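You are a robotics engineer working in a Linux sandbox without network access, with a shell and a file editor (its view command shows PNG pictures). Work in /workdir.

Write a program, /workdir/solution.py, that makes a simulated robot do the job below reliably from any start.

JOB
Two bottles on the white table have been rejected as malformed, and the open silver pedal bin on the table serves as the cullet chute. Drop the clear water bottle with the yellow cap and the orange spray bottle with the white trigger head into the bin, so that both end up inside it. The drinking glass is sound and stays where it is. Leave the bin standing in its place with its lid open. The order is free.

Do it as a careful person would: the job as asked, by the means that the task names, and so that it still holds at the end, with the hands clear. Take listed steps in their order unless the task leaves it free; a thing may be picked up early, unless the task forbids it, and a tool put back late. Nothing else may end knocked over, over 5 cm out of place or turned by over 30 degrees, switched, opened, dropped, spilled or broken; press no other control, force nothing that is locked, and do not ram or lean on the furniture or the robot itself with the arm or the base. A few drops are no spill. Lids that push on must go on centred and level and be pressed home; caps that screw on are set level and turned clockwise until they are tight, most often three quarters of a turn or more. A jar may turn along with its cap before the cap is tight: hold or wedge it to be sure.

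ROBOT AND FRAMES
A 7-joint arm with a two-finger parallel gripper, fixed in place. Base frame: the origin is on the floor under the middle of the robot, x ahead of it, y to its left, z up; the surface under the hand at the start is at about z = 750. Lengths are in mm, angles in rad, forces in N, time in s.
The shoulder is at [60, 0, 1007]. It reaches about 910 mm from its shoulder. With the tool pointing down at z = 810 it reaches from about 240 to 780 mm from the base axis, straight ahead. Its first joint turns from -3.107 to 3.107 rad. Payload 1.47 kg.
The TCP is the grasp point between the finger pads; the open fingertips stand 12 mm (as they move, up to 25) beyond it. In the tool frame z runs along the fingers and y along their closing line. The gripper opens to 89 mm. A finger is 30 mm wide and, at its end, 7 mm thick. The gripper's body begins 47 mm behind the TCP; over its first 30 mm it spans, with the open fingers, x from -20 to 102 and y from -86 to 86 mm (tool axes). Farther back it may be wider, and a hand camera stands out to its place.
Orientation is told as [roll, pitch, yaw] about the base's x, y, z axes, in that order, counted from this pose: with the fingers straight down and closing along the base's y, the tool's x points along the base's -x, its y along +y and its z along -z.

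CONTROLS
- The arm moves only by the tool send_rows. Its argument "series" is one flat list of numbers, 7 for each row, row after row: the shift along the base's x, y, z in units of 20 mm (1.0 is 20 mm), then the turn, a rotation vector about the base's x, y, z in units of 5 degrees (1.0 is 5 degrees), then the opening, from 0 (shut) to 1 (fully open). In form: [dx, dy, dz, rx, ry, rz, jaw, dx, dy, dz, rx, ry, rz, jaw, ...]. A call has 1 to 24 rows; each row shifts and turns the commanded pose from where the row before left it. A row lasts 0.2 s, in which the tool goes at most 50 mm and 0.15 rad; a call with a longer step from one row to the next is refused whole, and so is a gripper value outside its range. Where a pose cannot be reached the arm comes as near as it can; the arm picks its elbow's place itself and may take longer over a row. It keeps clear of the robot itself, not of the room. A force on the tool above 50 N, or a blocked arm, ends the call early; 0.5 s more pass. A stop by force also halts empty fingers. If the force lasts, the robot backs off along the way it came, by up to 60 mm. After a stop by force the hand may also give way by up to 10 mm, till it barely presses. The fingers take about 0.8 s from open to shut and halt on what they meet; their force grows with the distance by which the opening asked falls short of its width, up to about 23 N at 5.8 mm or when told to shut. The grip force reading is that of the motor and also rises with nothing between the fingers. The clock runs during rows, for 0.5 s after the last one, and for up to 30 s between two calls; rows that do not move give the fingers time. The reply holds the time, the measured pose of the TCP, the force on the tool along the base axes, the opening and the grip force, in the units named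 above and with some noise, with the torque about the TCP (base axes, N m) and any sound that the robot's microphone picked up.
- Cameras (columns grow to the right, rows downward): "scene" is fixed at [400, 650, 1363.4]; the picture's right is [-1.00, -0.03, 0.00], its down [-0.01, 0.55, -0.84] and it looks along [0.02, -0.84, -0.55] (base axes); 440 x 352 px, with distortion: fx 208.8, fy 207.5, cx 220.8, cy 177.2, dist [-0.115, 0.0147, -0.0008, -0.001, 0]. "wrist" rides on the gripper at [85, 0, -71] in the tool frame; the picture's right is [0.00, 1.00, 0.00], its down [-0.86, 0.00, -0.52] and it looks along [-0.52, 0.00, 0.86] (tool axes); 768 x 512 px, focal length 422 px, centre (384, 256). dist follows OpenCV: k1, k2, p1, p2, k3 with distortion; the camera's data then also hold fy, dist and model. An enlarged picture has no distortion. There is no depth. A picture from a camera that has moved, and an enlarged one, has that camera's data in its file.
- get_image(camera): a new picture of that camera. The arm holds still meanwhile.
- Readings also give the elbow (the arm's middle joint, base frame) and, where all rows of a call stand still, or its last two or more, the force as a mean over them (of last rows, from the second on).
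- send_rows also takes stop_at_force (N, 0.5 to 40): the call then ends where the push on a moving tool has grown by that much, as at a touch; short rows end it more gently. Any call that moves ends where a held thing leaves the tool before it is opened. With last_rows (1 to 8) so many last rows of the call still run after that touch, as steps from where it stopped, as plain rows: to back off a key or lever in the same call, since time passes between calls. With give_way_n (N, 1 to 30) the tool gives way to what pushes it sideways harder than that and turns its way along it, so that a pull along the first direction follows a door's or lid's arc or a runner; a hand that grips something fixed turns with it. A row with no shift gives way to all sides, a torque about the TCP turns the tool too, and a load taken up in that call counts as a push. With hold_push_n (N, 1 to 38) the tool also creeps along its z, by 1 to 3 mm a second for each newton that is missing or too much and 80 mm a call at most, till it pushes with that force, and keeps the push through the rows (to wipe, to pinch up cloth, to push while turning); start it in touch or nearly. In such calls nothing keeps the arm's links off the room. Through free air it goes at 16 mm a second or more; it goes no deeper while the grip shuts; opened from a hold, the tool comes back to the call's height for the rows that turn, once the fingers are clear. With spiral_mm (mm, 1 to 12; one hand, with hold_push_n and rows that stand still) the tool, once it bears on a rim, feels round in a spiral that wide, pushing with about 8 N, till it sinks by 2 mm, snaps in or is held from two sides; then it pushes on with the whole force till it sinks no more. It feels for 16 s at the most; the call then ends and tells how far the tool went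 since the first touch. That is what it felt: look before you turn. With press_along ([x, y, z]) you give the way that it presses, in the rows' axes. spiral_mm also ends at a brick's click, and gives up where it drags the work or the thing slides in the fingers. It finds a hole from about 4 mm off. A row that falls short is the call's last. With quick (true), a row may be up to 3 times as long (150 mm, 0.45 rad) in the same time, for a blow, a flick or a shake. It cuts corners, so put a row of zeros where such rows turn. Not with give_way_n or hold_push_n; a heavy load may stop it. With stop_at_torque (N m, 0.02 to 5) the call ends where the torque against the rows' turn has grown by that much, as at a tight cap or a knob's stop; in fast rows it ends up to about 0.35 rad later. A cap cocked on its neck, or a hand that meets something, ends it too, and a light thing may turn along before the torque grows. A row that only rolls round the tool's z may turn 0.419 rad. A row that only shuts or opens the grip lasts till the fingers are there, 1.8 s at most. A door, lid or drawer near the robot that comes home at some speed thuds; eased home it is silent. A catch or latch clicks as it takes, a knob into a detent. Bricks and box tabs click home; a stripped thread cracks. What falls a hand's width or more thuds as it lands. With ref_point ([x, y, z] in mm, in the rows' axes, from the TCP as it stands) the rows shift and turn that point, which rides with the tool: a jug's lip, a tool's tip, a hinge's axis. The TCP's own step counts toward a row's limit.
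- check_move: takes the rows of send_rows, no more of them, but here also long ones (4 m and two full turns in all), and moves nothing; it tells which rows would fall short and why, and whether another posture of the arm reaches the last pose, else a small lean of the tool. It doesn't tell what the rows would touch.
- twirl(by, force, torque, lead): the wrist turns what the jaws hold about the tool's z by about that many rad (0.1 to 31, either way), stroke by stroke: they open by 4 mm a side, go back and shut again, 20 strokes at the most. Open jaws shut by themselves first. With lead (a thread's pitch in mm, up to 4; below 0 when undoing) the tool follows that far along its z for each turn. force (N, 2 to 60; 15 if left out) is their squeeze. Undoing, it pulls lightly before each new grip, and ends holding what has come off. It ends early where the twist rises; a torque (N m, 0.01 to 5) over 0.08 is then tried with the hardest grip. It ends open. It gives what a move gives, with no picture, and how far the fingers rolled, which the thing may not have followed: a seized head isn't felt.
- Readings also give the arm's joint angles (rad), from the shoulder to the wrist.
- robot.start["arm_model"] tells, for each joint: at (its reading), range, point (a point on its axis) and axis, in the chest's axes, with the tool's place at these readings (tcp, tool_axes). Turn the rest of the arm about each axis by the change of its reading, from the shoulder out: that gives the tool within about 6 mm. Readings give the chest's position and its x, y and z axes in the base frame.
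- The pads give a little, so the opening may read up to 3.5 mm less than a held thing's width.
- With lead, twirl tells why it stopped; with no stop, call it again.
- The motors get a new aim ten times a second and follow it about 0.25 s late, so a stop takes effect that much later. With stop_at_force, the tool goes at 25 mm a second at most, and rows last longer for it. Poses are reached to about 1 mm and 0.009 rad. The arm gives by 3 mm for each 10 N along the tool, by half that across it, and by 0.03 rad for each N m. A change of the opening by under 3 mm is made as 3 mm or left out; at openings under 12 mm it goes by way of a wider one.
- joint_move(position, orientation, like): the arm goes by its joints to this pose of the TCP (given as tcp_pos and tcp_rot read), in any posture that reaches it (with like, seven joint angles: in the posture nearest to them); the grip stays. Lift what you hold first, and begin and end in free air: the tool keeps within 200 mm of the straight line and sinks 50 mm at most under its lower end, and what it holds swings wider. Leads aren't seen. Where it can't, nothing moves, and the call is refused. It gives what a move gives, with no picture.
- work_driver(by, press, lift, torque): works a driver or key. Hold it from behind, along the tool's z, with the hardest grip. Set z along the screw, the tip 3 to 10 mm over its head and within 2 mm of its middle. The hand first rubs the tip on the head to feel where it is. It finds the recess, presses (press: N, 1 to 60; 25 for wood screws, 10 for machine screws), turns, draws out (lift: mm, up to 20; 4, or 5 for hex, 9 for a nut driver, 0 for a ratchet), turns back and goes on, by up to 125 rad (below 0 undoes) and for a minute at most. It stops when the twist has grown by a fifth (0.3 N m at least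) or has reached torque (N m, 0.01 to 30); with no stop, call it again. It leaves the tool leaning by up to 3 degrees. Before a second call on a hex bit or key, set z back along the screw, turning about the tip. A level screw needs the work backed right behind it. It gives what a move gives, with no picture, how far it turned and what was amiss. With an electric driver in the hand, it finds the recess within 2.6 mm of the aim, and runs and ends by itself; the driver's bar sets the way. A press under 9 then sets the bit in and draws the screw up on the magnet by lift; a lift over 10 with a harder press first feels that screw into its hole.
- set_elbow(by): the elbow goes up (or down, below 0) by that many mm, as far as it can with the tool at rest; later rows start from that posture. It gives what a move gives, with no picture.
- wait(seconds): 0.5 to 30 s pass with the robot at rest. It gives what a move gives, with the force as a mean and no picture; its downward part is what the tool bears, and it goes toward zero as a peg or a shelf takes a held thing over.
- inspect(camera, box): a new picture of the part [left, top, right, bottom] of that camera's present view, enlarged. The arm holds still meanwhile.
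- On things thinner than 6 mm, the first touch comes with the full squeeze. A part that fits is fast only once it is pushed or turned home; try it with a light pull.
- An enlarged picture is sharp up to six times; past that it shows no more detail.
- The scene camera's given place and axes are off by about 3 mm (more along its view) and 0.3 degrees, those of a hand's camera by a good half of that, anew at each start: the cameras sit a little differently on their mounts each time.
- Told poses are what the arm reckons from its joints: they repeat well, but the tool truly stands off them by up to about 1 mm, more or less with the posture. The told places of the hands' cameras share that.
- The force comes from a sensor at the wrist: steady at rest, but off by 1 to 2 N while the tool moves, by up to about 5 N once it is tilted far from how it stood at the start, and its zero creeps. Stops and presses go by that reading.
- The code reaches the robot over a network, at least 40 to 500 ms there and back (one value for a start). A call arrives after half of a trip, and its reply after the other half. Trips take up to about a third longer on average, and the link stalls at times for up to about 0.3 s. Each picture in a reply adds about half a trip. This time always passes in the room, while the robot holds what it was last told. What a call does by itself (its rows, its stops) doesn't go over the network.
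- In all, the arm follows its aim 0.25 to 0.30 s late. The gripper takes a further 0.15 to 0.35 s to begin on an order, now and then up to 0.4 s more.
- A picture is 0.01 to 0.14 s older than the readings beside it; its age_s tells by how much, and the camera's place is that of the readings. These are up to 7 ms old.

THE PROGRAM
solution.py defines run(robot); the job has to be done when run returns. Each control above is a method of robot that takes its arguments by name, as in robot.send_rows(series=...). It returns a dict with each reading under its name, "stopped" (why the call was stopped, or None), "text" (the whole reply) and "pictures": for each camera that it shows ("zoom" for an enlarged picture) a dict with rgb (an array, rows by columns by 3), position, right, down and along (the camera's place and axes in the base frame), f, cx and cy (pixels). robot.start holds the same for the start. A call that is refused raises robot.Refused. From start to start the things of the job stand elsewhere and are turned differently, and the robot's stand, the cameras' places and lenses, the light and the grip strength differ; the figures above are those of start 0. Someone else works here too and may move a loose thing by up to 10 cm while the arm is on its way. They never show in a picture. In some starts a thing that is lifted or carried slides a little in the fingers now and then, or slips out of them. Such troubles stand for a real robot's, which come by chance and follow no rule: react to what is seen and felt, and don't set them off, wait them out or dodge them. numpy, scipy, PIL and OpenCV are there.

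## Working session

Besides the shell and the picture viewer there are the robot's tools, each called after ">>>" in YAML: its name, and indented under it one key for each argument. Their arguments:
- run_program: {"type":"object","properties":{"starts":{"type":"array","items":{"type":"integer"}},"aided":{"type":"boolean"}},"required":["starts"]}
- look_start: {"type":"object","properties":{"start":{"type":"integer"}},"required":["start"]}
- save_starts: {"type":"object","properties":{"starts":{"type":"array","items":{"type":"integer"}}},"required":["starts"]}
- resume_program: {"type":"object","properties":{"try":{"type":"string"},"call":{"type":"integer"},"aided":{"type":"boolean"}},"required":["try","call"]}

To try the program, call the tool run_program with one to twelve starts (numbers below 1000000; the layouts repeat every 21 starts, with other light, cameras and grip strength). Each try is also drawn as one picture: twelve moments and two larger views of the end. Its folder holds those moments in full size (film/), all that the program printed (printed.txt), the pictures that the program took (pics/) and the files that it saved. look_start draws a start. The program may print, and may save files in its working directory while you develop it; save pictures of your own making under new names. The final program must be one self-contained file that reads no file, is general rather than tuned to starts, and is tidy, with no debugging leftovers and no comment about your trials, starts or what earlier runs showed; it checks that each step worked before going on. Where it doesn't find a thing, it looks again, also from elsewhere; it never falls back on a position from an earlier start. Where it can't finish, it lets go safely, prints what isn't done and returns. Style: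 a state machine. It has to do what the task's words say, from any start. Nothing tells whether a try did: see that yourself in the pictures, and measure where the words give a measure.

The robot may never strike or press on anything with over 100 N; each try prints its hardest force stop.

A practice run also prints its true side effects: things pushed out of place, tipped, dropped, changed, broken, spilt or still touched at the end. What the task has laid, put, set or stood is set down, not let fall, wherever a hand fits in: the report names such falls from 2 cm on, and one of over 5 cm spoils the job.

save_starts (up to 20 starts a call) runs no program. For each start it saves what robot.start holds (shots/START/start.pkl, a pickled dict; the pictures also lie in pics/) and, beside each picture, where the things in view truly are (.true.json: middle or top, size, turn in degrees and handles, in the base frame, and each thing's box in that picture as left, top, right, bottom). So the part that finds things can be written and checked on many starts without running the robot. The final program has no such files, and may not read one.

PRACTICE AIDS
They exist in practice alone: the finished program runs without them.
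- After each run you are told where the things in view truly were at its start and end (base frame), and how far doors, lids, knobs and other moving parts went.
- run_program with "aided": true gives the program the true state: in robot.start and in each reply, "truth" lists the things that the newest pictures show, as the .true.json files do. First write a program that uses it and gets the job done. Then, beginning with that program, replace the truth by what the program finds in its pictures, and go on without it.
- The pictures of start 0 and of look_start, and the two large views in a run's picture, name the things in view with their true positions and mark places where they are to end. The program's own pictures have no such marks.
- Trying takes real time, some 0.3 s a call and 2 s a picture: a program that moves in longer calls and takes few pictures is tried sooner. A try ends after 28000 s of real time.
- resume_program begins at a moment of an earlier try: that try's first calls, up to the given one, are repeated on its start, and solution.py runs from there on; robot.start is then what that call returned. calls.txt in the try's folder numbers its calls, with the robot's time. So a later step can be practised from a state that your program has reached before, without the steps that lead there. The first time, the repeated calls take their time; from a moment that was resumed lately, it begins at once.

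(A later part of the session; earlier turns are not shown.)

View /workdir/runs/010_start19/film.png

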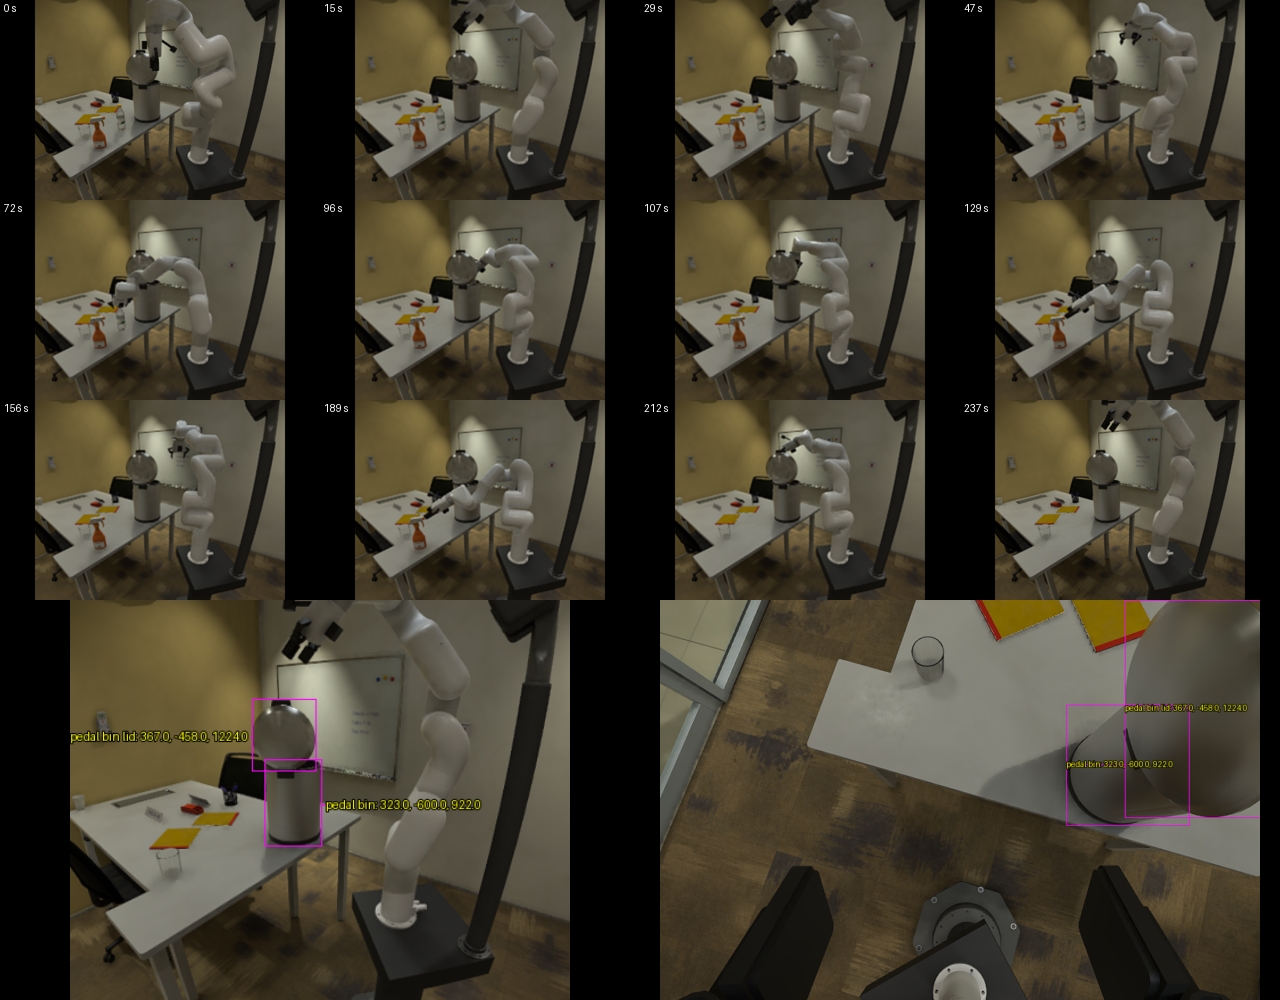

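```bash
cd /workdir/dev; wc -l p1.py p2.py p3.py tr.py; cat p1.py
```

```text
  709 p1.py
  332 p2.py
  339 p3.py
   29 tr.py
 1409 total
"""Drops the water bottle and the spray bottle into the open pedal bin.

The things are found by fitting their shapes to the pictures. The arm's ways are
planned with a model made of balls, round the bin and its upright lid. A state
machine (class Job, at the end) does the steps and checks each of them.
Lengths are in mm and angles in rad.
"""
from dataclasses import dataclass, field, replace
from enum import Enum, auto

import cv2
import numpy as np
from scipy.optimize import minimize
from scipy.sparse import coo_matrix
from scipy.sparse.csgraph import dijkstra
from scipy.spatial import cKDTree
from scipy.spatial.transform import Rotation

# ------------------------------------------------------------------ geometry

UP = np.array([0.0, 0.0, 1.0])
TOOL_DOWN = np.diag([-1.0, 1.0, -1.0])
TABLE_Z = 750.0


def heading(angle):
    angle = np.asarray(angle, float)
    return np.stack([np.cos(angle), np.sin(angle), np.zeros_like(angle)], -1)


def about_z(angle):
    c, s = np.cos(angle), np.sin(angle)
    return np.array([[c, -s, 0.0], [s, c, 0.0], [0.0, 0.0, 1.0]])


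def tool_axes(azimuth, lean):
    """The hand's camera is on the azimuth's side, and the fingers lean that way."""
    c, s = np.cos(lean), np.sin(lean)
    return about_z(azimuth) @ np.array([[c, 0.0, s], [0.0, -1.0, 0.0], [s, 0.0, -c]])


def full_turn(count):
    return np.linspace(0, 2 * np.pi, count, endpoint=False)


def length(vectors):
    return np.linalg.norm(vectors, axis=-1)


def outside(*excess):
    """Signed distance to a box, from how far a point is beyond each pair of faces."""
    beyond = np.sqrt(sum(np.maximum(e, 0) ** 2 for e in excess))
    return beyond + np.minimum(np.maximum.reduce(excess), 0)


def detour(points, start, end):
    """How far points lie, seen from above, from the straight way between two others."""
    way, offsets = (end - start)[:2], (points - start)[:, :2]
    share = np.clip(offsets @ way / (way @ way + 1), 0, 1)
    return length(offsets - share[:, None] * way)


def moved_balls(balls, origin, axes):
    return np.column_stack([balls[:, :3] @ axes.T + origin, balls[:, 3]])


def block(xs, ys, zs):
    return np.array([[x, y, z] for x in xs for y in ys for z in zs], float)


def slab(side_view, thickness):
    return np.array([[x, y * thickness, z] for x, z in side_view for y in (-0.5, 0.5)])


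def rings(*sections, count=16):
    """Points on level circles, each given as (radius, height)."""
    return np.vstack([radius * heading(full_turn(count)) + z * UP for radius, z in sections])


def ovals(*sections):
    """Points on level, squarish ovals, each given as (half length, half width, height)."""
    circle = heading(full_turn(20))
    oval = np.sign(circle) * np.abs(circle) ** 0.8
    return np.vstack([oval * [x, y, 0] + z * UP for x, y, z in sections])


# -------------------------------------------------------------------- things

class Part:
    """A convex part of a bottle, and how much of the bottle's colour it shows."""

    def __init__(self, corners, shade, anchor=None):
        self.corners, self.shade = corners, shade
        self.anchor = corners.mean(0) if anchor is None else anchor     # sets what hides what


@dataclass(frozen=True, eq=False)
class Kind:
    """A bottle's shape: z runs up from its base and x toward the nozzle, if it has one."""
    name: str
    colour: str
    mark: float         # the height of the coloured part by which it is spotted
    parts: list
    plain: np.ndarray   # the part that shows by its outline only
    balls: np.ndarray


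def label(side, shade):
    bend = np.array([[-32, 15], [-17, 24], [0, 26], [17, 24], [32, 15]])
    return [Part(np.array([[x, side * y, z] for x, y in (a, b) for z in (10, 58)]), shade,
                 np.array([(a - b)[1] / 50, side * (b - a)[0] / 50, 34]))
            for a, b in zip(bend, bend[1:])]


WATER = Kind(
    "water bottle", "yellow", 209,
    parts=[Part(rings((15.2, 201), (15.2, 216)), 1)],
    plain=rings((30, 2), (32, 12), (32, 140), (26, 168), (14, 192)),
    balls=np.array([[0, 0, 24, 36], [0, 0, 55, 34], [0, 0, 85, 34], [0, 0, 115, 34],
                    [0, 0, 145, 33], [0, 0, 175, 24], [0, 0, 202, 20]], float))
SPRAY = Kind(
    "spray bottle", "orange", 75,
    parts=[Part(ovals((38, 23, 0), (41, 26, 18), (41, 26, 75)), 1, 34 * UP),
           Part(ovals((41, 26, 75), (34, 22, 94), (21, 17, 119), (13, 13, 137)), 1),
           Part(rings((13.5, 137), (13, 192)), 1),
           Part(rings((16, 163), (16, 180)), 1),
           Part(block((45, 58), (-8, 8), (204, 220)), 1),
           Part(slab([(33, 196), (45, 180), (43, 157), (39, 157)], 12), 1),
           Part(slab([(45, 223), (45, 199), (-20, 193), (-37, 193), (-30, 223)], 25), 0),
           Part(slab([(-20, 193), (-37, 193), (-39, 180)], 25), 0),
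           *label(-1, 0), *label(1, 0.8)],
    plain=slab([(45, 223), (45, 199), (-39, 180), (-30, 223)], 24),
    balls=np.array(
        [[x, 0, z, 30] for x in (-16, 16) for z in (22, 50, 78)]
        + [[-9, 0, 108, 26], [9, 0, 108, 26], [0, 0, 140, 18], [0, 0, 170, 20], [-20, 0, 198, 26],
           [5, 0, 208, 21], [30, 0, 208, 21], [49, 0, 212, 14], [39, 0, 180, 13],
           [40, 0, 160, 12]], float))


@dataclass(eq=False)
class Bottle:
    kind: Kind
    origin: np.ndarray
    axes: np.ndarray

    @property
    def standing(self):
        return self.axes[2, 2] > 0.9

    @property
    def middle(self):
        return self.at([0, 0, 105])

    @property
    def mark(self):
        return self.at([0, 0, self.kind.mark])

    @property
    def balls(self):
        return moved_balls(self.kind.balls, self.origin, self.axes)

    def at(self, points):
        return np.asarray(points, float) @ self.axes.T + self.origin

    def shift_from(self, other):
        return length(self.balls - other.balls).max()

    def turned(self, turn, shift=0.0):
        return placed(self.kind, self.mark + shift,
                      Rotation.from_rotvec(turn).as_matrix() @ self.axes)


def placed(kind, mark, axes):
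    return Bottle(kind, mark - kind.mark * axes[:, 2], axes)


@dataclass(eq=False)
class Bin:
    """The pedal bin: its foot's middle, and the direction in which its hinge lies."""
    foot: np.ndarray
    hinge: float

    INNER, OUTER, HEIGHT, FLOOR = 116.0, 125.0, 345.0, 24.0
    LID_HEIGHT, LID_TILT = 474.0, 0.07
    LID = (rings((125, 134), (125, 145), (100, 154), (60, 161), (0, 163), count=60)
           @ [[LID_TILT, 0, 1], [0, 1, 0], [1, 0, 0]] + LID_HEIGHT * UP)
    TAB = block((144, 152), (-36, 36), (598, 615))
    PEDAL = block((-170, -120), (-48, 48), (32, 39))

    @property
    def mouth(self):
        return self.foot + self.HEIGHT * UP

    def rim(self, radius):
        return self.mouth + rings((radius, 0), count=120)

    def at(self, points):
        return points @ about_z(-self.hinge) + self.foot

    def distance(self, points, hollow):
        x, y, z = np.moveaxis((points - self.foot) @ about_z(self.hinge), -1, 0)
        radius, side, rise = np.hypot(x, y), np.abs(y), z - self.LID_HEIGHT
        wall = radius - self.OUTER
        if hollow:
            wall = np.maximum(wall, self.INNER - 2 - radius)
        depth = x - self.LID_TILT * rise
        body = outside(wall, z - self.HEIGHT - 2)
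        lid = outside(np.abs(depth - 147) - 15, np.hypot(y, rise) - self.OUTER)
        tab = outside(np.abs(depth - 140) - 8, side - 38, np.abs(rise) - 146)
        hinge = outside(np.abs(x - 128) - 18, side - 38, np.abs(z - 340) - 22)
        pedal = outside(np.abs(x + 145) - 28, side - 50, z - 38)
        return np.minimum.reduce([body, lid, tab, hinge, pedal])


GLASS_RADIUS, GLASS_HEIGHT = 39.0, 92.0


# ----------------------------------------------------------------------- arm

class Arm:
    """Kinematics for many postures at once. Frames 0 to 6 are the links, 7 is the tool."""
    OFFSETS = np.array([[0, 0, 0], [0, 0, 0], [0, -293, 0], [52.5, 0, 0], [77.5, -342.5, 0],
                        [0, 0, 0], [76, 97, 0]], float)
    TWISTS = Rotation.from_euler(
        "x", [[0], [-90], [90], [90], [90], [90], [-90]], degrees=True).as_matrix()
    SIGNS = np.array([1.0, 1, 1, -1, 1, 1, 1])
    ZEROS = np.array([0, 0, 0, np.pi, 0, 0, 0])
    TOOL_LENGTH = 149.8
    FULL_OPENING = 89.0
    EYE = np.array([85.0, 0.0, -71.0])
    SIGHT = 0.44    # the lean at which what lies under the camera shows just over the fingertips
    # Frame, place in it and radius.
    LINK_BALLS = np.array([
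        [1, 0, -60, 75, 54], [1, 0, -120, 70, 54], [1, 0, -160, 10, 56],
        [2, 0, 0, -70, 54], [2, 0, 0, -5, 56], [2, 52, -10, 0, 56],
        [3, 0, 0, 70, 50], [3, 39, -35, 65, 50], [3, 78, -65, 55, 50], [3, 78, -60, 0, 54],
        [3, 78, -110, 0, 50], [3, 78, -160, 0, 48],
        [4, 0, 0, -135, 47], [4, 0, 25, -95, 47], [4, 0, 55, -50, 46], [4, 0, 68, 0, 47],
        [5, 0, 0, 0, 48], [5, 38, 0, 0, 48], [5, 76, 0, 0, 50], [5, 38, 35, 0, 44],
        [5, 76, 45, 0, 43]], float)
    HAND_BALLS = np.array([
        [0, 0, -165, 44], [0, -55, -165, 16], [0, -18, -125, 42], [0, 18, -125, 42],
        [0, -20, -84, 41], [0, 20, -84, 41], [0, -38, -60, 22], [0, 38, -60, 22],
        [-45, 0, -90, 22], [-45, 0, -108, 22], [55, 0, -110, 14], [72, 0, -97, 12],
        [92, 0, -80, 23]], float)

    def __init__(self, start):
        model = start["arm_model"]
        self.shoulder = np.add(start["chest position"], model["point"][0])
        self.low, self.high = np.array(model["range"], float).T + [[0.12], [-0.12]]
        self.low[[3, 5]] = 0.66, -1.3
        self.high[[3, 5]] = 2.75, 2.55

    def frames(self, postures):
        angles = np.atleast_2d(postures) * self.SIGNS + self.ZEROS
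        turns = np.zeros(angles.shape + (3, 3))
        turns[..., 0, 0] = turns[..., 1, 1] = np.cos(angles)
        turns[..., 1, 0] = np.sin(angles)
        turns[..., 0, 1] = -turns[..., 1, 0]
        turns[..., 2, 2] = 1
        axes, place = np.tile(np.eye(3), (len(angles), 1, 1)), self.shoulder
        places, all_axes = [], []
        for joint in range(7):
            place = place + axes @ self.OFFSETS[joint]
            axes = axes @ self.TWISTS[joint] @ turns[:, joint]
            places.append(place)
            all_axes.append(axes)
        places.append(place + self.TOOL_LENGTH * axes[:, :, 2])
        return np.stack(places, 1), np.stack(all_axes + [axes], 1)

    def tool(self, postures):
        places, axes = self.frames(postures)
        return places[:, 7], axes[:, 7]

    def azimuth(self, points):
        offset = np.asarray(points) - self.shoulder
        return np.arctan2(offset[..., 1], offset[..., 0])

    def jacobian(self, places, axes):
        spin = axes[:, :7, :, 2] * self.SIGNS[:, None]
        shift = np.cross(spin, (places[:, 7:] - places[:, :7]) / 300)
        return np.concatenate([shift, spin], 2).transpose(0, 2, 1)

    def corrected(self, postures, jacobian, error, pull=0.0):
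        """One damped step toward no error; the pull acts as far as the task leaves it free."""
        pull = np.broadcast_to(pull, postures.shape)
        back = jacobian.transpose(0, 2, 1)
        rest = error[..., None] - jacobian @ pull[..., None]
        damped = jacobian @ back + 2e-4 * np.eye(error.shape[1])
        step = pull + (back @ np.linalg.solve(damped, rest))[..., 0]
        step *= 0.35 / np.maximum(np.abs(step).max(1, keepdims=True), 0.35)
        return np.clip(postures + step, self.low, self.high)

    def solve(self, points, axes, seeds, rounds=8, settling=0):
        """Postures near the seeds for these tool poses, and which of them get there."""
        postures = seeds = np.atleast_2d(seeds)
        for done in range(rounds):
            places, frames = self.frames(postures)
            turn = Rotation.from_matrix(axes @ frames[:, 7].transpose(0, 2, 1)).as_rotvec()
            error = np.hstack([(points - places[:, 7]) / 300, turn])
            pull = (seeds - postures) * [0, 0, 0.5, 0, 0.25, 0, 0] * (done < settling)
            postures = self.corrected(postures, self.jacobian(places, frames), error, pull)
        return postures, length(error) < 0.004

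    def reach(self, points, axes, swivel=0.0):
        """Postures with the elbow up, or swivelled aside, for these tool poses."""
        seeds = np.tile([0.0, 0.15, 0.0, 1.6, 0.0, 0.0, 0.0], (len(points), 1))
        toward = self.azimuth(points - 250 * axes[:, :, 2])
        seeds[:, 0], seeds[:, 2] = toward + swivel, -swivel
        outward = (axes[:, :, 2] * heading(toward)).sum(1)
        seeds[:, 5] = 1.4 - np.arctan2(outward, -axes[:, 2, 2])
        wanted = np.einsum("nij,ni->nj", self.tool(seeds)[1], axes[:, :, 1])
        seeds[:, 6] = np.arctan2(-wanted[:, 0], wanted[:, 1])
        return self.solve(points, axes, np.clip(seeds, self.low, self.high), 22, 15)

    def levelled(self, postures, up):
        """The nearest postures in which the tool's direction `up` points upward."""
        for _ in range(8):
            places, frames = self.frames(postures)
            error = np.cross(frames[:, 7] @ up, UP)[:, :2]
            postures = self.corrected(postures, self.jacobian(places, frames)[:, 3:5], error)
        return postures

    def strain(self, postures):
        """How awkward postures are: twisted, near a joint's end or nearly singular."""
        room = np.minimum(postures - self.low, self.high - postures)
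        weakest = np.linalg.svd(self.jacobian(*self.frames(postures)), compute_uv=False)[:, -1]
        return (postures ** 2 @ [0, 0, 0.2, 0, 0.15, 0, 0.04]
                + 3 * np.maximum(0.3 - room, 0).sum(1) + 12 * np.maximum(0.2 - weakest, 0))

    def hand_balls(self, opening):
        half, ahead = opening / 2, 13 * (1 - (opening / self.FULL_OPENING) ** 2)
        finger = np.array(
            [[x, half + 5, ahead + z, 12] for x in (-7, 7) for z in (3, -14)]
            + [[0, half + 14, ahead - 34, 19], [0, 44 + 0.74 * half, -38 - half / 2, 15]])
        return np.vstack([self.HAND_BALLS, finger, finger * [1, -1, 1, 1]])

    def balls(self, postures, tool_balls):
        """Centres and radii of the links' balls, followed by those that ride with the tool."""
        places, axes = self.frames(postures)
        groups = [(link, self.LINK_BALLS[self.LINK_BALLS[:, 0] == link, 1:4])
                  for link in range(1, 6)] + [(7, tool_balls[:, :3])]
        centres = [places[:, link, None] + local @ axes[:, link].transpose(0, 2, 1)
                   for link, local in groups]
        return np.concatenate(centres, 1), np.r_[self.LINK_BALLS[:, 4], tool_balls[:, 3]]


# ------------------------------------------------------------------ planning

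NO_BALLS = np.zeros((0, 4))
MARGIN = 14.0       # the least room that a plan leaves to anything
COMFORT = 50.0      # the room that it leaves where it can
STANDOFF = 75.0     # the straight last stretch to a grasp
LIFT = 130.0        # the straight first stretch with a bottle, to above the glass
< truncated lines 361-397 >
...r: float = TABLE_Z + GLASS_HEIGHT
    into_bin: bool = False

    def clearance(self, postures):
        postures = np.atleast_2d(postures)
        return np.concatenate([self.least_room(postures[i:i + 1500])
                               for i in range(0, max(len(postures), 1), 1500)])

    def least_room(self, postures):
        load = self.hold.balls if self.hold else NO_BALLS
        centres, radii = self.arm.balls(
            postures, np.vstack([self.arm.hand_balls(self.opening), load]))
        x, y, z = np.moveaxis(centres - self.arm.shoulder, -1, 0)
        spread = np.hypot(x, y)
        mast = np.hypot(x + 165, y - 172) - 45
        mast_head = np.sqrt((x + 125) ** 2 + (y - 150) ** 2 + (z - 550) ** 2) - 105
        if self.bin:
            tall = self.bin.distance(centres, self.into_bin)
        else:
            tall = outside(265 - spread, -x, centres[..., 2] - TABLE_Z - 620)
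        room = np.minimum.reduce([mast, mast_head, tall, centres[..., 2] - self.floor])
        for ball in self.things:
            room = np.minimum(room, length(centres - ball[:3]) - ball[3])
        far = np.s_[:, np.argmax(Arm.LINK_BALLS[:, 0] == 5):]
        room[far] = np.minimum(room[far], outside(spread[far] - 135, z[far] - 70))
        for near in range(7):
            room[far] = np.minimum(
                room[far], length(centres[far] - centres[:, near, None]) - radii[near])
        return (room - radii).min(1)


def crowding(clearance):
    return (np.maximum(COMFORT - clearance, 0) / (COMFORT - MARGIN)) ** 2


def make_grasp(bottle, point, axes, width, lean, cost):
    balls = moved_balls(bottle.balls, -point @ axes, axes.T)
    return Grasp(point, axes, Hold(balls, width, lean, bottle.standing), cost)


def carried_along(grasp, bottle, moved, cost=0.0):
    """The grasp as it would be if it moved with the bottle."""
    turn = moved.axes @ bottle.axes.T
    return Grasp(moved.origin + turn @ (grasp.point - bottle.origin), turn @ grasp.axes,
                 grasp.hold, grasp.cost + cost)


def standing_grasps(bottle):
    """By the cap, or by the sides of the spray head and clear of the trigger."""
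    grasps = []
    for lean in np.radians([0, 15, 30, 45, 60, 72, 84]):
        if bottle.kind is WATER:
            width, spots = 31, [(0, [0, 0, 207])]
            turns = [(angle, 0) for angle in full_turn(24)]
        else:
            ahead = np.interp(lean, [0.5, 0.8, 1.3], [0, 11, 20])
            width, spots = 24, [(0, [-2, 0, 212]), (np.pi, [ahead, 0, 212])]
            # Jaws that come askew turn the head into line as they shut.
            turns = [(angle, 5 * abs(angle)) for angle in np.radians([0, -15, 15, -30, 30])]
        for side, spot in spots:
            grasp = make_grasp(bottle, bottle.at(spot), bottle.axes @ tool_axes(side, lean), width,
                               lean, 2 * max(lean - 0.9, 0) + spot[0] / 40)
            grasps += [carried_along(grasp, bottle, bottle.turned([0, 0, angle]), cost)
                       for angle, cost in turns]
    return grasps


def fallen_grasps(bottle):
    """By the body. The end on the camera's side is the upper one over the bin."""
    grasps = []
    for head_first in (False, True):
        frame = bottle.axes * ([1, -1, -1] if head_first else 1)
        side = np.arctan2(-frame[2, 1], -frame[2, 0])
        width, back, heights = 63, 4, (100, 125, 70)
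        if bottle.kind is SPRAY:
            quarters = round(side / (np.pi / 2))
            side, heights = quarters * np.pi / 2, (64, 48)
            width, back = (82, 2) if quarters % 2 else (52, 12)
        if width == 82 and not head_first:
            continue    # the spray head would not pass between the open jaws
        for height in heights:
            point = bottle.at([0, 0, height]) - back * frame @ heading(side)
            for slant in np.radians([0, -15, 15, -30, 30, 42]):
                lean = np.pi / 2 + slant
                grasp = make_grasp(bottle, point, frame @ tool_axes(side, lean), width,
                                   np.clip(1.35, lean - 0.5, lean),
                                   3 * abs(slant) + abs(height - 100) / 20)
                gaps = (length(Arm.HAND_BALLS[:, None, :3] - grasp.hold.balls[:, :3])
                        - Arm.HAND_BALLS[:, 3:] - grasp.hold.balls[:, 3])
                if gaps.min() > -4:
                    grasps.append(grasp)
    return grasps


@dataclass(eq=False)
class Pick:
    grasp: Grasp
    hover: np.ndarray
    before: np.ndarray
    lifted: np.ndarray
    cost: float


def plan_picks(space, bottle):
    """The ways to take a bottle. The space holds the other things only."""
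    arm = space.arm
    grasps = standing_grasps(bottle) if bottle.standing else fallen_grasps(bottle)
    grasps = [grasp for grasp in grasps for _ in SWIVELS]
    points, axes = np.array([g.point for g in grasps]), np.array([g.axes for g in grasps])
    at, good = arm.reach(points, axes, np.resize(SWIVELS, len(grasps)))
    cost = np.array([g.cost for g in grasps]) + arm.strain(at)
    room = space.clearance(at)

    def follow(postures, start, end):
        nonlocal good, room
        for share in (0.25, 0.5, 0.75, 1.0):
            onward, reached = arm.solve(start + share * (end - start), axes, postures)
            good = good & reached & (np.abs(onward - postures).max(1) < 0.45)
            room = np.minimum(room, space.clearance(onward))
            postures = onward
        return postures

    standoffs = points - STANDOFF * axes[:, :, 2]
    before = follow(at, points, standoffs)
    inward = -heading(arm.azimuth(points))
    hover = follow(before, standoffs, standoffs + 80 * UP + 25 * inward)
    lifted = follow(at, points, points + LIFT * UP)
    cost += 0.5 * (arm.strain(before) + arm.strain(lifted)) + 2 * crowding(room)
    return [Pick(grasps[i], hover[i], before[i], lifted[i], cost[i])
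            for i in np.flatnonzero(good & (room > (MARGIN if bottle.standing else 4)))]


@dataclass(eq=False)
class Drop:
    way: np.ndarray     # postures from over the rim straight down to where the hand opens
    cost: float


def plan_drops(space, hold, contents):
    """The ways to lower a held bottle into the bin: deep, by the wall and beside the contents."""
    arm, pail = space.arm, space.bin
    points, axes, cost = [], [], []
    for azimuth in arm.azimuth(pail.foot) + np.radians(np.arange(-120, 121, 20)):
        frame = tool_axes(azimuth, hold.lean)
        balls = moved_balls(hold.balls, 0, frame)
        lowest, highest = (balls[:, :3] - balls[:, 3:]).min(0), (balls[:, :3] + balls[:, 3:]).max(0)
        hand = moved_balls(Arm.HAND_BALLS, -35 * UP, frame)
        underside = np.r_[(lowest + highest)[:2] / 2, min(lowest[2], *(hand[:, 2] - hand[:, 3]))]
        for side in heading(full_turn(10)):
            for offset in (62, 54, 46, 38) if hold.hanging else (30, 15, 0):
                point = pail.mouth + offset * side + 32 * UP - underside
                flat = (balls[:, :3] + point)[:, :2]
                if (length(flat - pail.foot[:2]) + balls[:, 3]).max() < Bin.INNER - 3 - MARGIN:
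                    points.append(point)
                    axes.append(frame)
                    cost.append(landing_cost(flat, balls[:, 3], contents) - offset / 60)
                    break
    points, axes, cost = (np.repeat(v, len(SWIVELS), 0) for v in (points, axes, cost))
    postures, good = arm.reach(points, axes, np.resize(SWIVELS, len(points)))
    inside = replace(space, hold=hold, opening=hold.release_opening, into_bin=True,
                     floor=TABLE_Z + Bin.FLOOR - 10, things=np.vstack([space.things, contents]))
    good[good] = inside.clearance(postures[good]) > MARGIN + 4
    points, axes, cost, postures = points[good], axes[good], cost[good], postures[good]
    if not len(points):
        return []
    bare = replace(inside, hold=None)
    room = bare.clearance(postures)
    levels, costs = [postures], [2 * crowding(room) + arm.strain(postures)]
    going = np.ones(len(points), bool)
    for depth in range(30, 361, 30):
        lower, reached = arm.solve(points - depth * UP, axes, levels[-1])
        going &= reached & (np.abs(lower - levels[-1]).max(1) < 0.4)
        going[going] = inside.clearance(lower[going]) > MARGIN
        room = np.minimum(room, bare.clearance(lower))
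        fall = (360 - depth) / 80 + max(90 - depth, 0) / 20
        levels.append(lower)
        costs.append(np.where(going, costs[0] + 2 * crowding(room) + fall, np.inf))
    levels, costs = np.stack(levels, 1), np.stack(costs[1:], 1) + cost[:, None]
    return [Drop(levels[i, :costs[i].argmin() + 2], costs[i].min())
            for i in np.flatnonzero(np.isfinite(costs.min(1)))]


def landing_cost(centres, radii, contents):
    """Grows with the height of what lies under or close beside a falling bottle."""
    if not len(contents):
        return 0.0
    gap = (length(contents[:, None, :2] - centres) - radii).min(1)
    return (np.clip(1 - gap / 70, 0, 1.3) * (contents[:, 2] - TABLE_Z + 60)).max() / 35


def plan_route(space, start, goal):
    """Postures that lead from start to goal with the joints moving evenly, and their cost."""
    arm, rng = space.arm, np.random.default_rng(0)
    up = space.hold.up if space.hold and space.hold.hanging else None
    need = min(MARGIN + 6, space.clearance([start, goal]).min() - 2)

    def leg_costs(starts, ends):
        spans = length(ends - starts)
        counts = np.ceil(spans / 0.05).astype(int) + 1
        leg = np.repeat(np.arange(len(spans)), counts)
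        first = np.cumsum(counts) - counts
        share = (np.arange(len(leg)) - first[leg] + 0.5) / counts[leg]
        postures = starts[leg] + share[:, None] * (ends - starts)[leg]
        room = space.clearance(postures)
        rate = np.where(room > need, 1 + 6 * crowding(room), np.inf)
        if space.hold:
            points, axes = arm.tool(postures)
            rate += detour(points, *arm.tool([start, goal])[0]) / 60
            if up is not None:
                tilt = np.arccos(np.clip(axes[:, 2] @ up, -1, 1))
                rate += np.where(tilt < 0.12, 10 * tilt, np.inf)
        return 0.12 + spans * np.add.reduceat(rate, first) / counts

    def best_through(kept, samples):
        samples = np.clip(samples, arm.low, arm.high)
        if up is not None:
            samples = arm.levelled(samples, up)
        nodes = np.vstack([start, goal, *kept, samples[space.clearance(samples) > need]])
        near = cKDTree(nodes).query(nodes, min(9, len(nodes)))[1]
        chain = [0, *range(2, 2 + len(kept)), 1]
        pairs = {(min(i, j), max(i, j)) for i, row in enumerate(near) for j in row if i != j}
        pairs |= {(i, j) for i in chain for j in chain if i < j}
        a, b = np.array(sorted(pairs)).T
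        costs = leg_costs(nodes[a], nodes[b])
        free = np.isfinite(costs)
        graph = coo_matrix((costs[free], (a[free], b[free])), (len(nodes),) * 2)
        total, onward = dijkstra(graph.tocsr(), False, 1, return_predecessors=True)
        way = [0]
        while onward[way[-1]] >= 0:
            way.append(onward[way[-1]])
        return nodes[way], total[0]

    def scattered(way, count, spread):
        at = rng.random(count) * (len(way) - 1)
        on_way = np.column_stack([np.interp(at, range(len(way)), joint) for joint in way.T])
        return on_way + rng.normal(size=(count, 7)) * spread * rng.random((count, 1))

    way = np.array([start, goal])
    cost = leg_costs(way[:1], way[1:])[0]
    if cost < 0.4 + 1.3 * length(goal - start):
        return way, cost
    for count, spread in ((120, 0.4), (350, 0.7), (800, 1.0)):
        samples = scattered(np.array([start, goal]), count, spread)
        drawn_in = rng.random((count, 1)) ** 2 * [0, 1, 1, 1, 1, 1, 0]
        way, cost = best_through([], samples + drawn_in * ([0, -0.55, 0, 1.3, 0, 1.5, 0] - samples))
        if np.isfinite(cost):
            break
    else:
        return None, np.inf
    for spread in (0.35, 0.2, 0.1):
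        way, cost = best_through(way[1:-1], scattered(way, 70, spread))
    return way, cost


def plan_carry(space, hold, start, drops):
    """The best of the drops that a route leads to: (cost, route, drop), or None."""
    loaded = replace(space, hold=hold, opening=hold.width)
    ranked = sorted(drops, key=lambda drop: drop.cost + 0.5 * length(drop.way[0] - start))
    tried, found = [], []
    for drop in ranked:
        if len(tried) == 4 or len(found) == 2:
            break
        if all(length(drop.way[0] - other) > 0.7 for other in tried):
            tried.append(drop.way[0])
            route, cost = plan_route(loaded, start, drop.way[0])
            if route is not None:
                found.append((drop.cost + 0.25 * cost, route, drop))
    return min(found, key=lambda plan: plan[0], default=None)


@dataclass(eq=False)
class Plan:
    bottle: Bottle
    pick: Pick
    route: np.ndarray
    drop: Drop


def plan_bottle(space, bottle, contents):
    """The best way to take a bottle and bring it into the bin, or None."""
    drops, ranked = {}, []
    for pick in plan_picks(space, bottle):
        hold = pick.grasp.hold
        if hold not in drops:
            drops[hold] = plan_drops(space, hold, contents)
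        if drops[hold]:
            onward = min(d.cost + 0.5 * length(d.way[0] - pick.lifted) for d in drops[hold])
            ranked.append(replace(pick, cost=pick.cost + onward))
    tried = []
    for pick in sorted(ranked, key=lambda pick: pick.cost):
        if len(tried) < 5 and all(length(pick.lifted - other) > 0.4 for other in tried):
            tried.append(pick.lifted)
            carry = plan_carry(space, pick.grasp.hold, pick.lifted, drops[pick.grasp.hold])
            if carry:
                return Plan(bottle, pick, *carry[1:])
    return None


def plan_views(space, start, target, eyes, count):
    """Up to count postures, well apart, with the camera at one of the eyes and on the target."""
    arm = space.arm
    choices = [(eye, turn, swivel) for eye in eyes for turn in (0, -0.5, 0.5, -1, 1)
               for swivel in SWIVELS]
    eyes, turns, swivels = (np.array(column) for column in zip(*choices))
    azimuths, sights = arm.azimuth(target) + turns, target - eyes
    leans = Arm.SIGHT + np.arctan2((sights * heading(azimuths)).sum(1), -sights[:, 2])
    axes = np.array([tool_axes(*angles) for angles in zip(azimuths, leans)])
    postures, good = arm.reach(eyes - axes @ Arm.EYE, axes, swivels)
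    room = space.clearance(postures)
    costs = np.where(good & (room > MARGIN + 6),
                     arm.strain(postures) + 2 * crowding(room) + np.abs(turns), np.inf)
    chosen = []
    while len(chosen) < count and np.isfinite(costs).any():
        best = np.argmin(costs + 0.7 * length(postures - start))
        start, apart = postures[best], length((eyes - eyes[best])[:, :2])
        chosen.append(start)
        costs += np.where(apart < 20, np.inf, 6 * (1 - apart / (apart.max() + 1)))
    return chosen
```

```bash
cd /workdir/dev; cat p2.py
```

```text
# -------------------------------------------------------------------- vision

GRID = 2.5          # the step of a search over the table
FINGER_DEPTH = 95.0 # how far the fingers are ahead of the camera
WINDOW_PIXEL = 1.6  # the size of a pixel, at the bottle, when its pose is fitted


def ramp(values, low, high):
    return np.clip((values - low) / (high - low), 0, 1)


def pick_up(image, pixels):
    """The image's values at a table of pixels, and zero beyond its border."""
    return cv2.remap(image, pixels.astype(np.float32), None, cv2.INTER_LINEAR)


def white_of(pictures):
    """The colour that the white table has in a camera's pictures."""
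    pixels = np.vstack([np.asarray(p["rgb"])[::4, ::4].reshape(-1, 3) for p in pictures])
    palest = pixels.min(1) >= np.percentile(pixels.min(1), 88)
    return np.median(pixels[palest], 0).astype(np.float32)


def camera_offset(pictures):
    """How far the camera sits to the right of the fingers' middle, from their mirror line."""
    lower_halves = [np.asarray(p["rgb"], np.float32)[round(p["cy"]):].mean(2) for p in pictures]
    slopes = [np.gradient(np.log(cv2.GaussianBlur(half, (0, 0), 1.5) + 10), axis=1)
              for half in lower_halves]
    steady = np.median(slopes, 0)
    shift = max(range(-50, 51), key=lambda by: -(steady * np.roll(steady[:, ::-1], by, 1)).sum())
    middle = (steady.shape[1] + shift) / 2
    return (pictures[0]["cx"] - middle) * FINGER_DEPTH / pictures[0]["f"]


@dataclass(eq=False)
class Camera:
    position: np.ndarray
    axes: np.ndarray
    focal: float
    centre: np.ndarray
    shape: tuple

    def depth(self, points):
        return np.maximum((points - self.position) @ self.axes[:, 2], 10)

    def pixels(self, points):
        across = (points - self.position) @ self.axes[:, :2]
        return self.centre + self.focal * across / self.depth(points)[..., None]

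    def sample(self, image, points):
        return pick_up(image, self.pixels(points))

    def outline(self, solid):
        """Pixels spread evenly round a convex solid."""
        corners = cv2.convexHull(self.pixels(solid).astype(np.float32))[:, 0]
        corners = np.vstack([corners, corners[0]])
        way = np.r_[0, np.cumsum(length(np.diff(corners, axis=0)))]
        return np.column_stack([np.interp(np.linspace(0, way[-1], 90), way, c) for c in corners.T])

    def draw(self, solids):
        """Convex solids, as (corners, shade), painted one over the other."""
        canvas = np.zeros((3 * self.shape[0], 3 * self.shape[1]), np.uint8)
        for corners, shade in solids:
            hull = cv2.convexHull(np.rint(3 * self.pixels(corners) + 1).astype(np.int32))
            cv2.fillConvexPoly(canvas, hull, 255 * shade)
        return cv2.resize(canvas, self.shape[::-1], interpolation=cv2.INTER_AREA) / np.float32(255)

    def beside(self, *solids):
        """A mask of what these convex solids leave free."""
        ahead = [solid[self.depth(solid) > 10] for solid in solids]
        return 1 - self.draw([(solid, 1) for solid in ahead if len(solid)])


class View:
    """A picture of the hand's camera, sorted into colours, darkness, thin lines and edges."""

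    def __init__(self, picture, white, hand, offset=0.0):
        rgb = cv2.GaussianBlur(np.asarray(picture["rgb"], np.float32), (0, 0), 0.7) / white
        self.camera = Camera(
            picture["position"] + offset * np.asarray(picture["right"]),
            np.column_stack([picture["right"], picture["down"], picture["along"]]),
            picture["f"], np.array([picture["cx"], picture["cy"]]) - 0.5, rgb.shape[:2])
        self.clear = self.camera.beside(*hand)
        red, green, blue = np.moveaxis(rgb, -1, 0)
        vivid = (red - blue) / (red + 0.03)
        glowing = ramp(vivid + 0.2 * ramp(red, 0.6, 1), 0.56, 0.68)
        yellowness = (green ** 2 - blue ** 2) / np.maximum(red ** 2 - blue ** 2, 1e-4)
        warm = ramp(vivid, 0.3, 0.5) * ramp(red, 0.1, 0.16)
        by_red = cv2.dilate(warm * (yellowness < 0.06), np.ones((5, 5), np.uint8))
        self.colours = {
            "orange": warm * ramp(yellowness - 0.09 * glowing, 0.44, 0.36) * (1 - by_red),
            "yellow": warm * glowing * ramp(yellowness, 0.47, 0.53)}
        self.grey = rgb.mean(2)
        self.dark = ramp(self.grey, 0.3, 0.12)
        light = np.log(self.grey + 0.1)
        self.lines = ramp(
            cv2.morphologyEx(light, cv2.MORPH_BLACKHAT, np.ones((7, 7), np.uint8)), 0.03, 0.15)
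        light = cv2.GaussianBlur(light, (0, 0), 1.2)
        self.slopes = np.dstack(np.gradient(light)[::-1]) * self.clear[..., None]

    def edges_along(self, curve, slack=0, weight=1):
        """The share of a curve in the picture that has an edge along it, within some pixels."""
        runs = np.gradient(curve, axis=0)
        runs /= length(runs)[:, None] + 1e-9
        beside = curve + np.arange(-slack, slack + 1)[:, None, None] * runs[:, ::-1] * [1, -1]
        slopes = pick_up(self.slopes, beside)
        power = (slopes ** 2).sum(2).mean(0)
        along = (power - 4 * ((slopes * runs).sum(2) ** 2).mean(0)) / (power + 0.012 ** 2)
        return (np.maximum(along, -0.2) * weight).mean()

    def past(self, pail):
        """A mask of what neither the hand nor the top of the bin hides."""
        return self.clear * self.camera.beside(pail.at(Bin.LID), pail.rim(Bin.OUTER + 3))

    def into(self, pail):
        """A mask of what shows through the bin's opening."""
        return (self.clear * self.camera.beside(pail.at(Bin.LID))
                * (1 - self.camera.beside(pail.rim(Bin.INNER - 6))))


class Window:
    """The part of a view in which a bottle's colour is compared with its shape."""

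    def __init__(self, view, bottle, pail):
        self.view, camera = view, view.camera
        spot, radius = (bottle.mark, 48) if bottle.kind is WATER else (bottle.middle, 165)
        size, zoom = int(2 * radius / WINDOW_PIXEL), camera.depth(spot) / camera.focal / WINDOW_PIXEL
        centre = size / 2 - zoom * (camera.pixels(spot) - camera.centre)
        self.camera = replace(camera, focal=zoom * camera.focal, centre=centre, shape=(size, size))
        pixels = camera.centre + (np.dstack(np.meshgrid(*[range(size)] * 2)) - centre) / zoom
        self.clear = pick_up(view.past(pail), pixels)
        self.seen = pick_up(view.colours[bottle.kind.colour], pixels)
        # A patch that runs out of the window is some larger thing of the same colour.
        patches = cv2.connectedComponents((self.seen > 0.1).astype(np.uint8))[1]
        at_border = np.r_[patches[[0, -1]].ravel(), patches[:, [0, -1]].ravel()]
        self.clear *= ~np.isin(patches, at_border[at_border > 0])
        self.seen *= self.clear


def overlap(bottle, windows, if_unseen=0.0):
    """How well the bottle's coloured parts and the colour seen cover each other: up to 1."""
    solids = [(bottle.at(part.corners), part.shade) for part in bottle.kind.parts]
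    anchors = bottle.at([part.anchor for part in bottle.kind.parts])
    both, either = 40.0 * if_unseen, 40.0
    for window in windows:
        far_to_near = np.argsort(-length(anchors - window.camera.position))
        drawn = window.camera.draw([solids[i] for i in far_to_near]) * window.clear
        both += np.minimum(drawn, window.seen).sum()
        either += np.maximum(drawn, window.seen).sum()
    return both / either


def likeness(bottle, windows):
    plain = bottle.at(bottle.kind.plain)
    edges = [w.view.edges_along(w.view.camera.outline(plain), 2) for w in windows]
    return overlap(bottle, windows) + 0.15 * sum(edges) / max(len(edges), 1)


def climb(score, count, step):
    """The numbers near zero that give the highest score."""
    simplex = np.vstack([np.zeros(count), step * np.eye(count)])
    return minimize(lambda numbers: -score(numbers), simplex[0], method="Nelder-Mead", options={
        "initial_simplex": simplex, "xatol": 0.3, "fatol": 1e-3, "maxfev": 40 * count}).x


def fitted(bottle, windows, step=3.0, aslant=False):
    """The pose near the bottle's that fits best: slid over the table, or also tilted and raised."""
    def moved(steps):
        x, y, yaw, z, roll, pitch = np.pad(steps, (0, 6 - len(steps)))
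        return bottle.turned(np.array([roll, pitch, yaw]) / 60, [x, y, z])
    count = 6 if aslant else 2 if bottle.kind is WATER and bottle.standing else 3
    return moved(climb(lambda steps: likeness(moved(steps), windows), count, step))


def windows_on(bottle, views, pail):
    windows = [Window(view, bottle, pail) for view in views]
    return [window for window in windows if window.clear.mean() > 0.1]


def bottle_moved(view, bottle, pail):
    """Whether a view speaks against the bottle's being where it was found."""
    windows = windows_on(bottle, [view], pail)
    if overlap(bottle, windows, if_unseen=1.0) > 0.6:
        return False
    nearest = fitted(bottle, windows)
    DBG['m']=overlap(nearest, windows),nearest.shift_from(bottle)
    return overlap(nearest, windows) < 0.45 or nearest.shift_from(bottle) > 12


def level_grid(middle, reach, height):
    steps = np.arange(-reach, reach + 1, GRID)
    x, y = np.meshgrid(middle[0] + steps, middle[1] + steps)
    return np.dstack([x, y, np.full_like(x, height)])


def best_spot(views, images, grid, pattern):
    """Where on the grid the images best show rings (inner, outer, weight), and how strongly."""
    radius = length(level_grid([0, 0], GRID * np.ceil(pattern[-1][1] / GRID), 0))
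    kernel = 0
    for inner, outer, weight in pattern:
        ring = (radius >= inner) & (radius <= outer)
        kernel = kernel + weight * ring / ring.sum()
    votes = cv2.filter2D(
        sum(view.camera.sample(image, grid) for view, image in zip(views, images)), -1, kernel)
    return grid.reshape(-1, 3)[votes.argmax()], votes.max()


def table_grid(height):
    return level_grid([0, 0], 1100, TABLE_Z + height)


def find_bottle(kind, views, pail):
    """The bottle on the table, standing or fallen, or None."""
    images = [view.colours[kind.colour] * view.past(pail) for view in views]
    if kind is WATER:
        # It takes the votes of two views to tell how high the cap is.
        pattern, needed = ((0, 13, 1), (26, 38, -2)), 1.2
        upright, fallen = [(0, 0, 0)], [(0, 90, yaw) for yaw in range(0, 360, 2)]
    else:
        pattern, needed = ((0, 32, 1),), 0.6
        upright = [(0, 0, yaw) for yaw in range(0, 360, 20)]
        fallen = [(roll, tilt, yaw) for roll in range(0, 360, 90) for tilt in (90, 60)
                  for yaw in range(0, 360, 20)]
    found = []
    for height, turns in ((kind.mark, upright), (32, fallen)):
        spot, votes = best_spot(views, images, table_grid(height), pattern)
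        windows = windows_on(placed(kind, spot, np.eye(3)), views, pail)
        if votes < needed:
            continue
        guesses = [placed(kind, spot, axes)
                   for axes in Rotation.from_euler("zyz", turns, degrees=True).as_matrix()]
        for kept, step in ((4, 8.0), (1, 4.0)):
            guesses.sort(key=lambda guess: -likeness(guess, windows))
            guesses = [fitted(guess, windows, step, kind is SPRAY and turns is fallen)
                       for guess in guesses[:kept]]
        found.append((overlap(guesses[0], windows), guesses[0]))
        if found[-1][0] > 0.75:
            break
    DBG['b']=[round(float(f[0]),2) for f in found],round(float(votes),2)
    score, bottle = max(found, key=lambda pair: pair[0], default=(0, None))
    return bottle if score > 0.55 else None


def rim_support(views, pail):
    """How much of this bin's rim the views show, counted in full circles."""
    rim, inside = pail.rim(Bin.INNER + 1), pail.rim(Bin.INNER - 7)[None]
    return sum(view.edges_along(view.camera.pixels(rim), 0, view.camera.sample(view.dark, inside))
               for view in views)


def fitted_rim(views, pail):
    def shifted(steps):
        return Bin(pail.foot + [*steps, 0], pail.hinge)
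    return shifted(climb(lambda steps: rim_support(views, shifted(steps)), 2, 2.0))


def likeliest_rim(views, grid):
    mouth, _ = best_spot(views, [(2 * view.dark - 1) * view.clear for view in views], grid,
                         ((0, 100, 0.4), (100, 114, 0.6), (118, 132, -1)))
    return fitted_rim(views, Bin(mouth - Bin.HEIGHT * UP, 0.0))


def bin_moved(view, pail):
    """Whether a view shows the rim somewhere else than where it was found."""
    seen = likeliest_rim([view], level_grid(pail.foot, 260, pail.mouth[2]))
    return (length(seen.foot - pail.foot) > 12
            and rim_support([view], seen) > rim_support([view], fitted_rim([view], pail)) + 0.25)


def find_bin(views):
    """The bin, by its black opening in a bright rim and by its lid and pedal; or None."""
    pail = likeliest_rim(views, table_grid(Bin.HEIGHT))
    if rim_support(views, pail) < 0.5:
        return None
    hinges = full_turn(240)
    fit = np.zeros(len(hinges))
    for view in views:
        beside_body = view.camera.beside(pail.foot + rings((131, 0), (131, Bin.HEIGHT)))
        for i, hinge in enumerate(hinges):
            lid, tab, pedal = (view.camera.outline(Bin(pail.foot, hinge).at(solid))
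                               for solid in (Bin.LID, Bin.TAB, Bin.PEDAL))
            fit[i] += (view.edges_along(lid, 2) + 0.4 * view.edges_along(tab, 2)
                       + 0.4 * view.edges_along(pedal, 1, pick_up(beside_body, pedal[None])))
    hinge = hinges[fit.argmax()]
    rival = fit[np.cos(hinges - hinge) < 0.95].max()
    return Bin(pail.foot, hinge) if fit.max() > 1.3 * rival + 0.15 else None


def find_glass(views):
    """Balls that stand for the glass, found by the thin dark line of its rim; or None."""
    rim, votes = best_spot(views, [view.lines * view.clear for view in views],
                           table_grid(GLASS_HEIGHT), ((24, 33, -0.7), (37, 40.5, 1), (45, 56, -1)))
    DBG['g']=votes
    if votes < 0.5:
        return None
    centres = rim + rings(*[(GLASS_RADIUS - 13, -z) for z in (12, 42, 72)], count=8)
    return np.column_stack([centres, np.full(len(centres), 20)])


def seen_inside(kind, views, pail):
    """Whether the bottle's colour shows through the bin's opening."""
    least = 50 if kind is WATER else 400
    DBG['a']=[int(((view.colours[kind.colour] * view.into(pail)) > 0.5).sum()) for view in views]
    return any((view.colours[kind.colour] * view.into(pail) > 0.5).sum() > least
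               for view in views)


def find_top(kind, views, pail):
    """The cap or head of a bottle in the bin, at the height where two views agree; or None."""
    tops = [(view.colours["yellow"] if kind is WATER else ramp(view.grey, 0.35, 0.45))
            * view.into(pail) for view in views]
    best, top = 0.3, None
    for height in np.arange(Bin.FLOOR + 20, Bin.HEIGHT + 90, 6) if len(views) > 1 else ():
        grid = level_grid(pail.foot, Bin.INNER, TABLE_Z + height)
        seen = [view.camera.sample(image, grid) for view, image in zip(views, tops)]
        agreed = np.min(seen, 0)
        score = agreed.sum() / (np.max(seen, 0).sum() + 20)
        if score > best:
            best, top = score, np.average(grid.reshape(-1, 3), 0, agreed.ravel())
    return top


def balls_in_bin(kind, top, pail):
    """Balls for a bottle whose foot is on the bin's floor, across from its top if it leans."""
    floor, outward = pail.foot + Bin.FLOOR * UP, (top - pail.foot) * [1, 1, 0]
    slant = np.sqrt(max(205 ** 2 - (top - floor)[2] ** 2, 0))
    foot = floor + 30 * UP + outward * (1 - slant / (length(outward) + 20))
    radii = [36, 36, 34, 32, 28, 22 if kind is WATER else 48]
    return np.column_stack([np.linspace(foot, top - 10 * UP, len(radii)), radii])

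DBG={}
```

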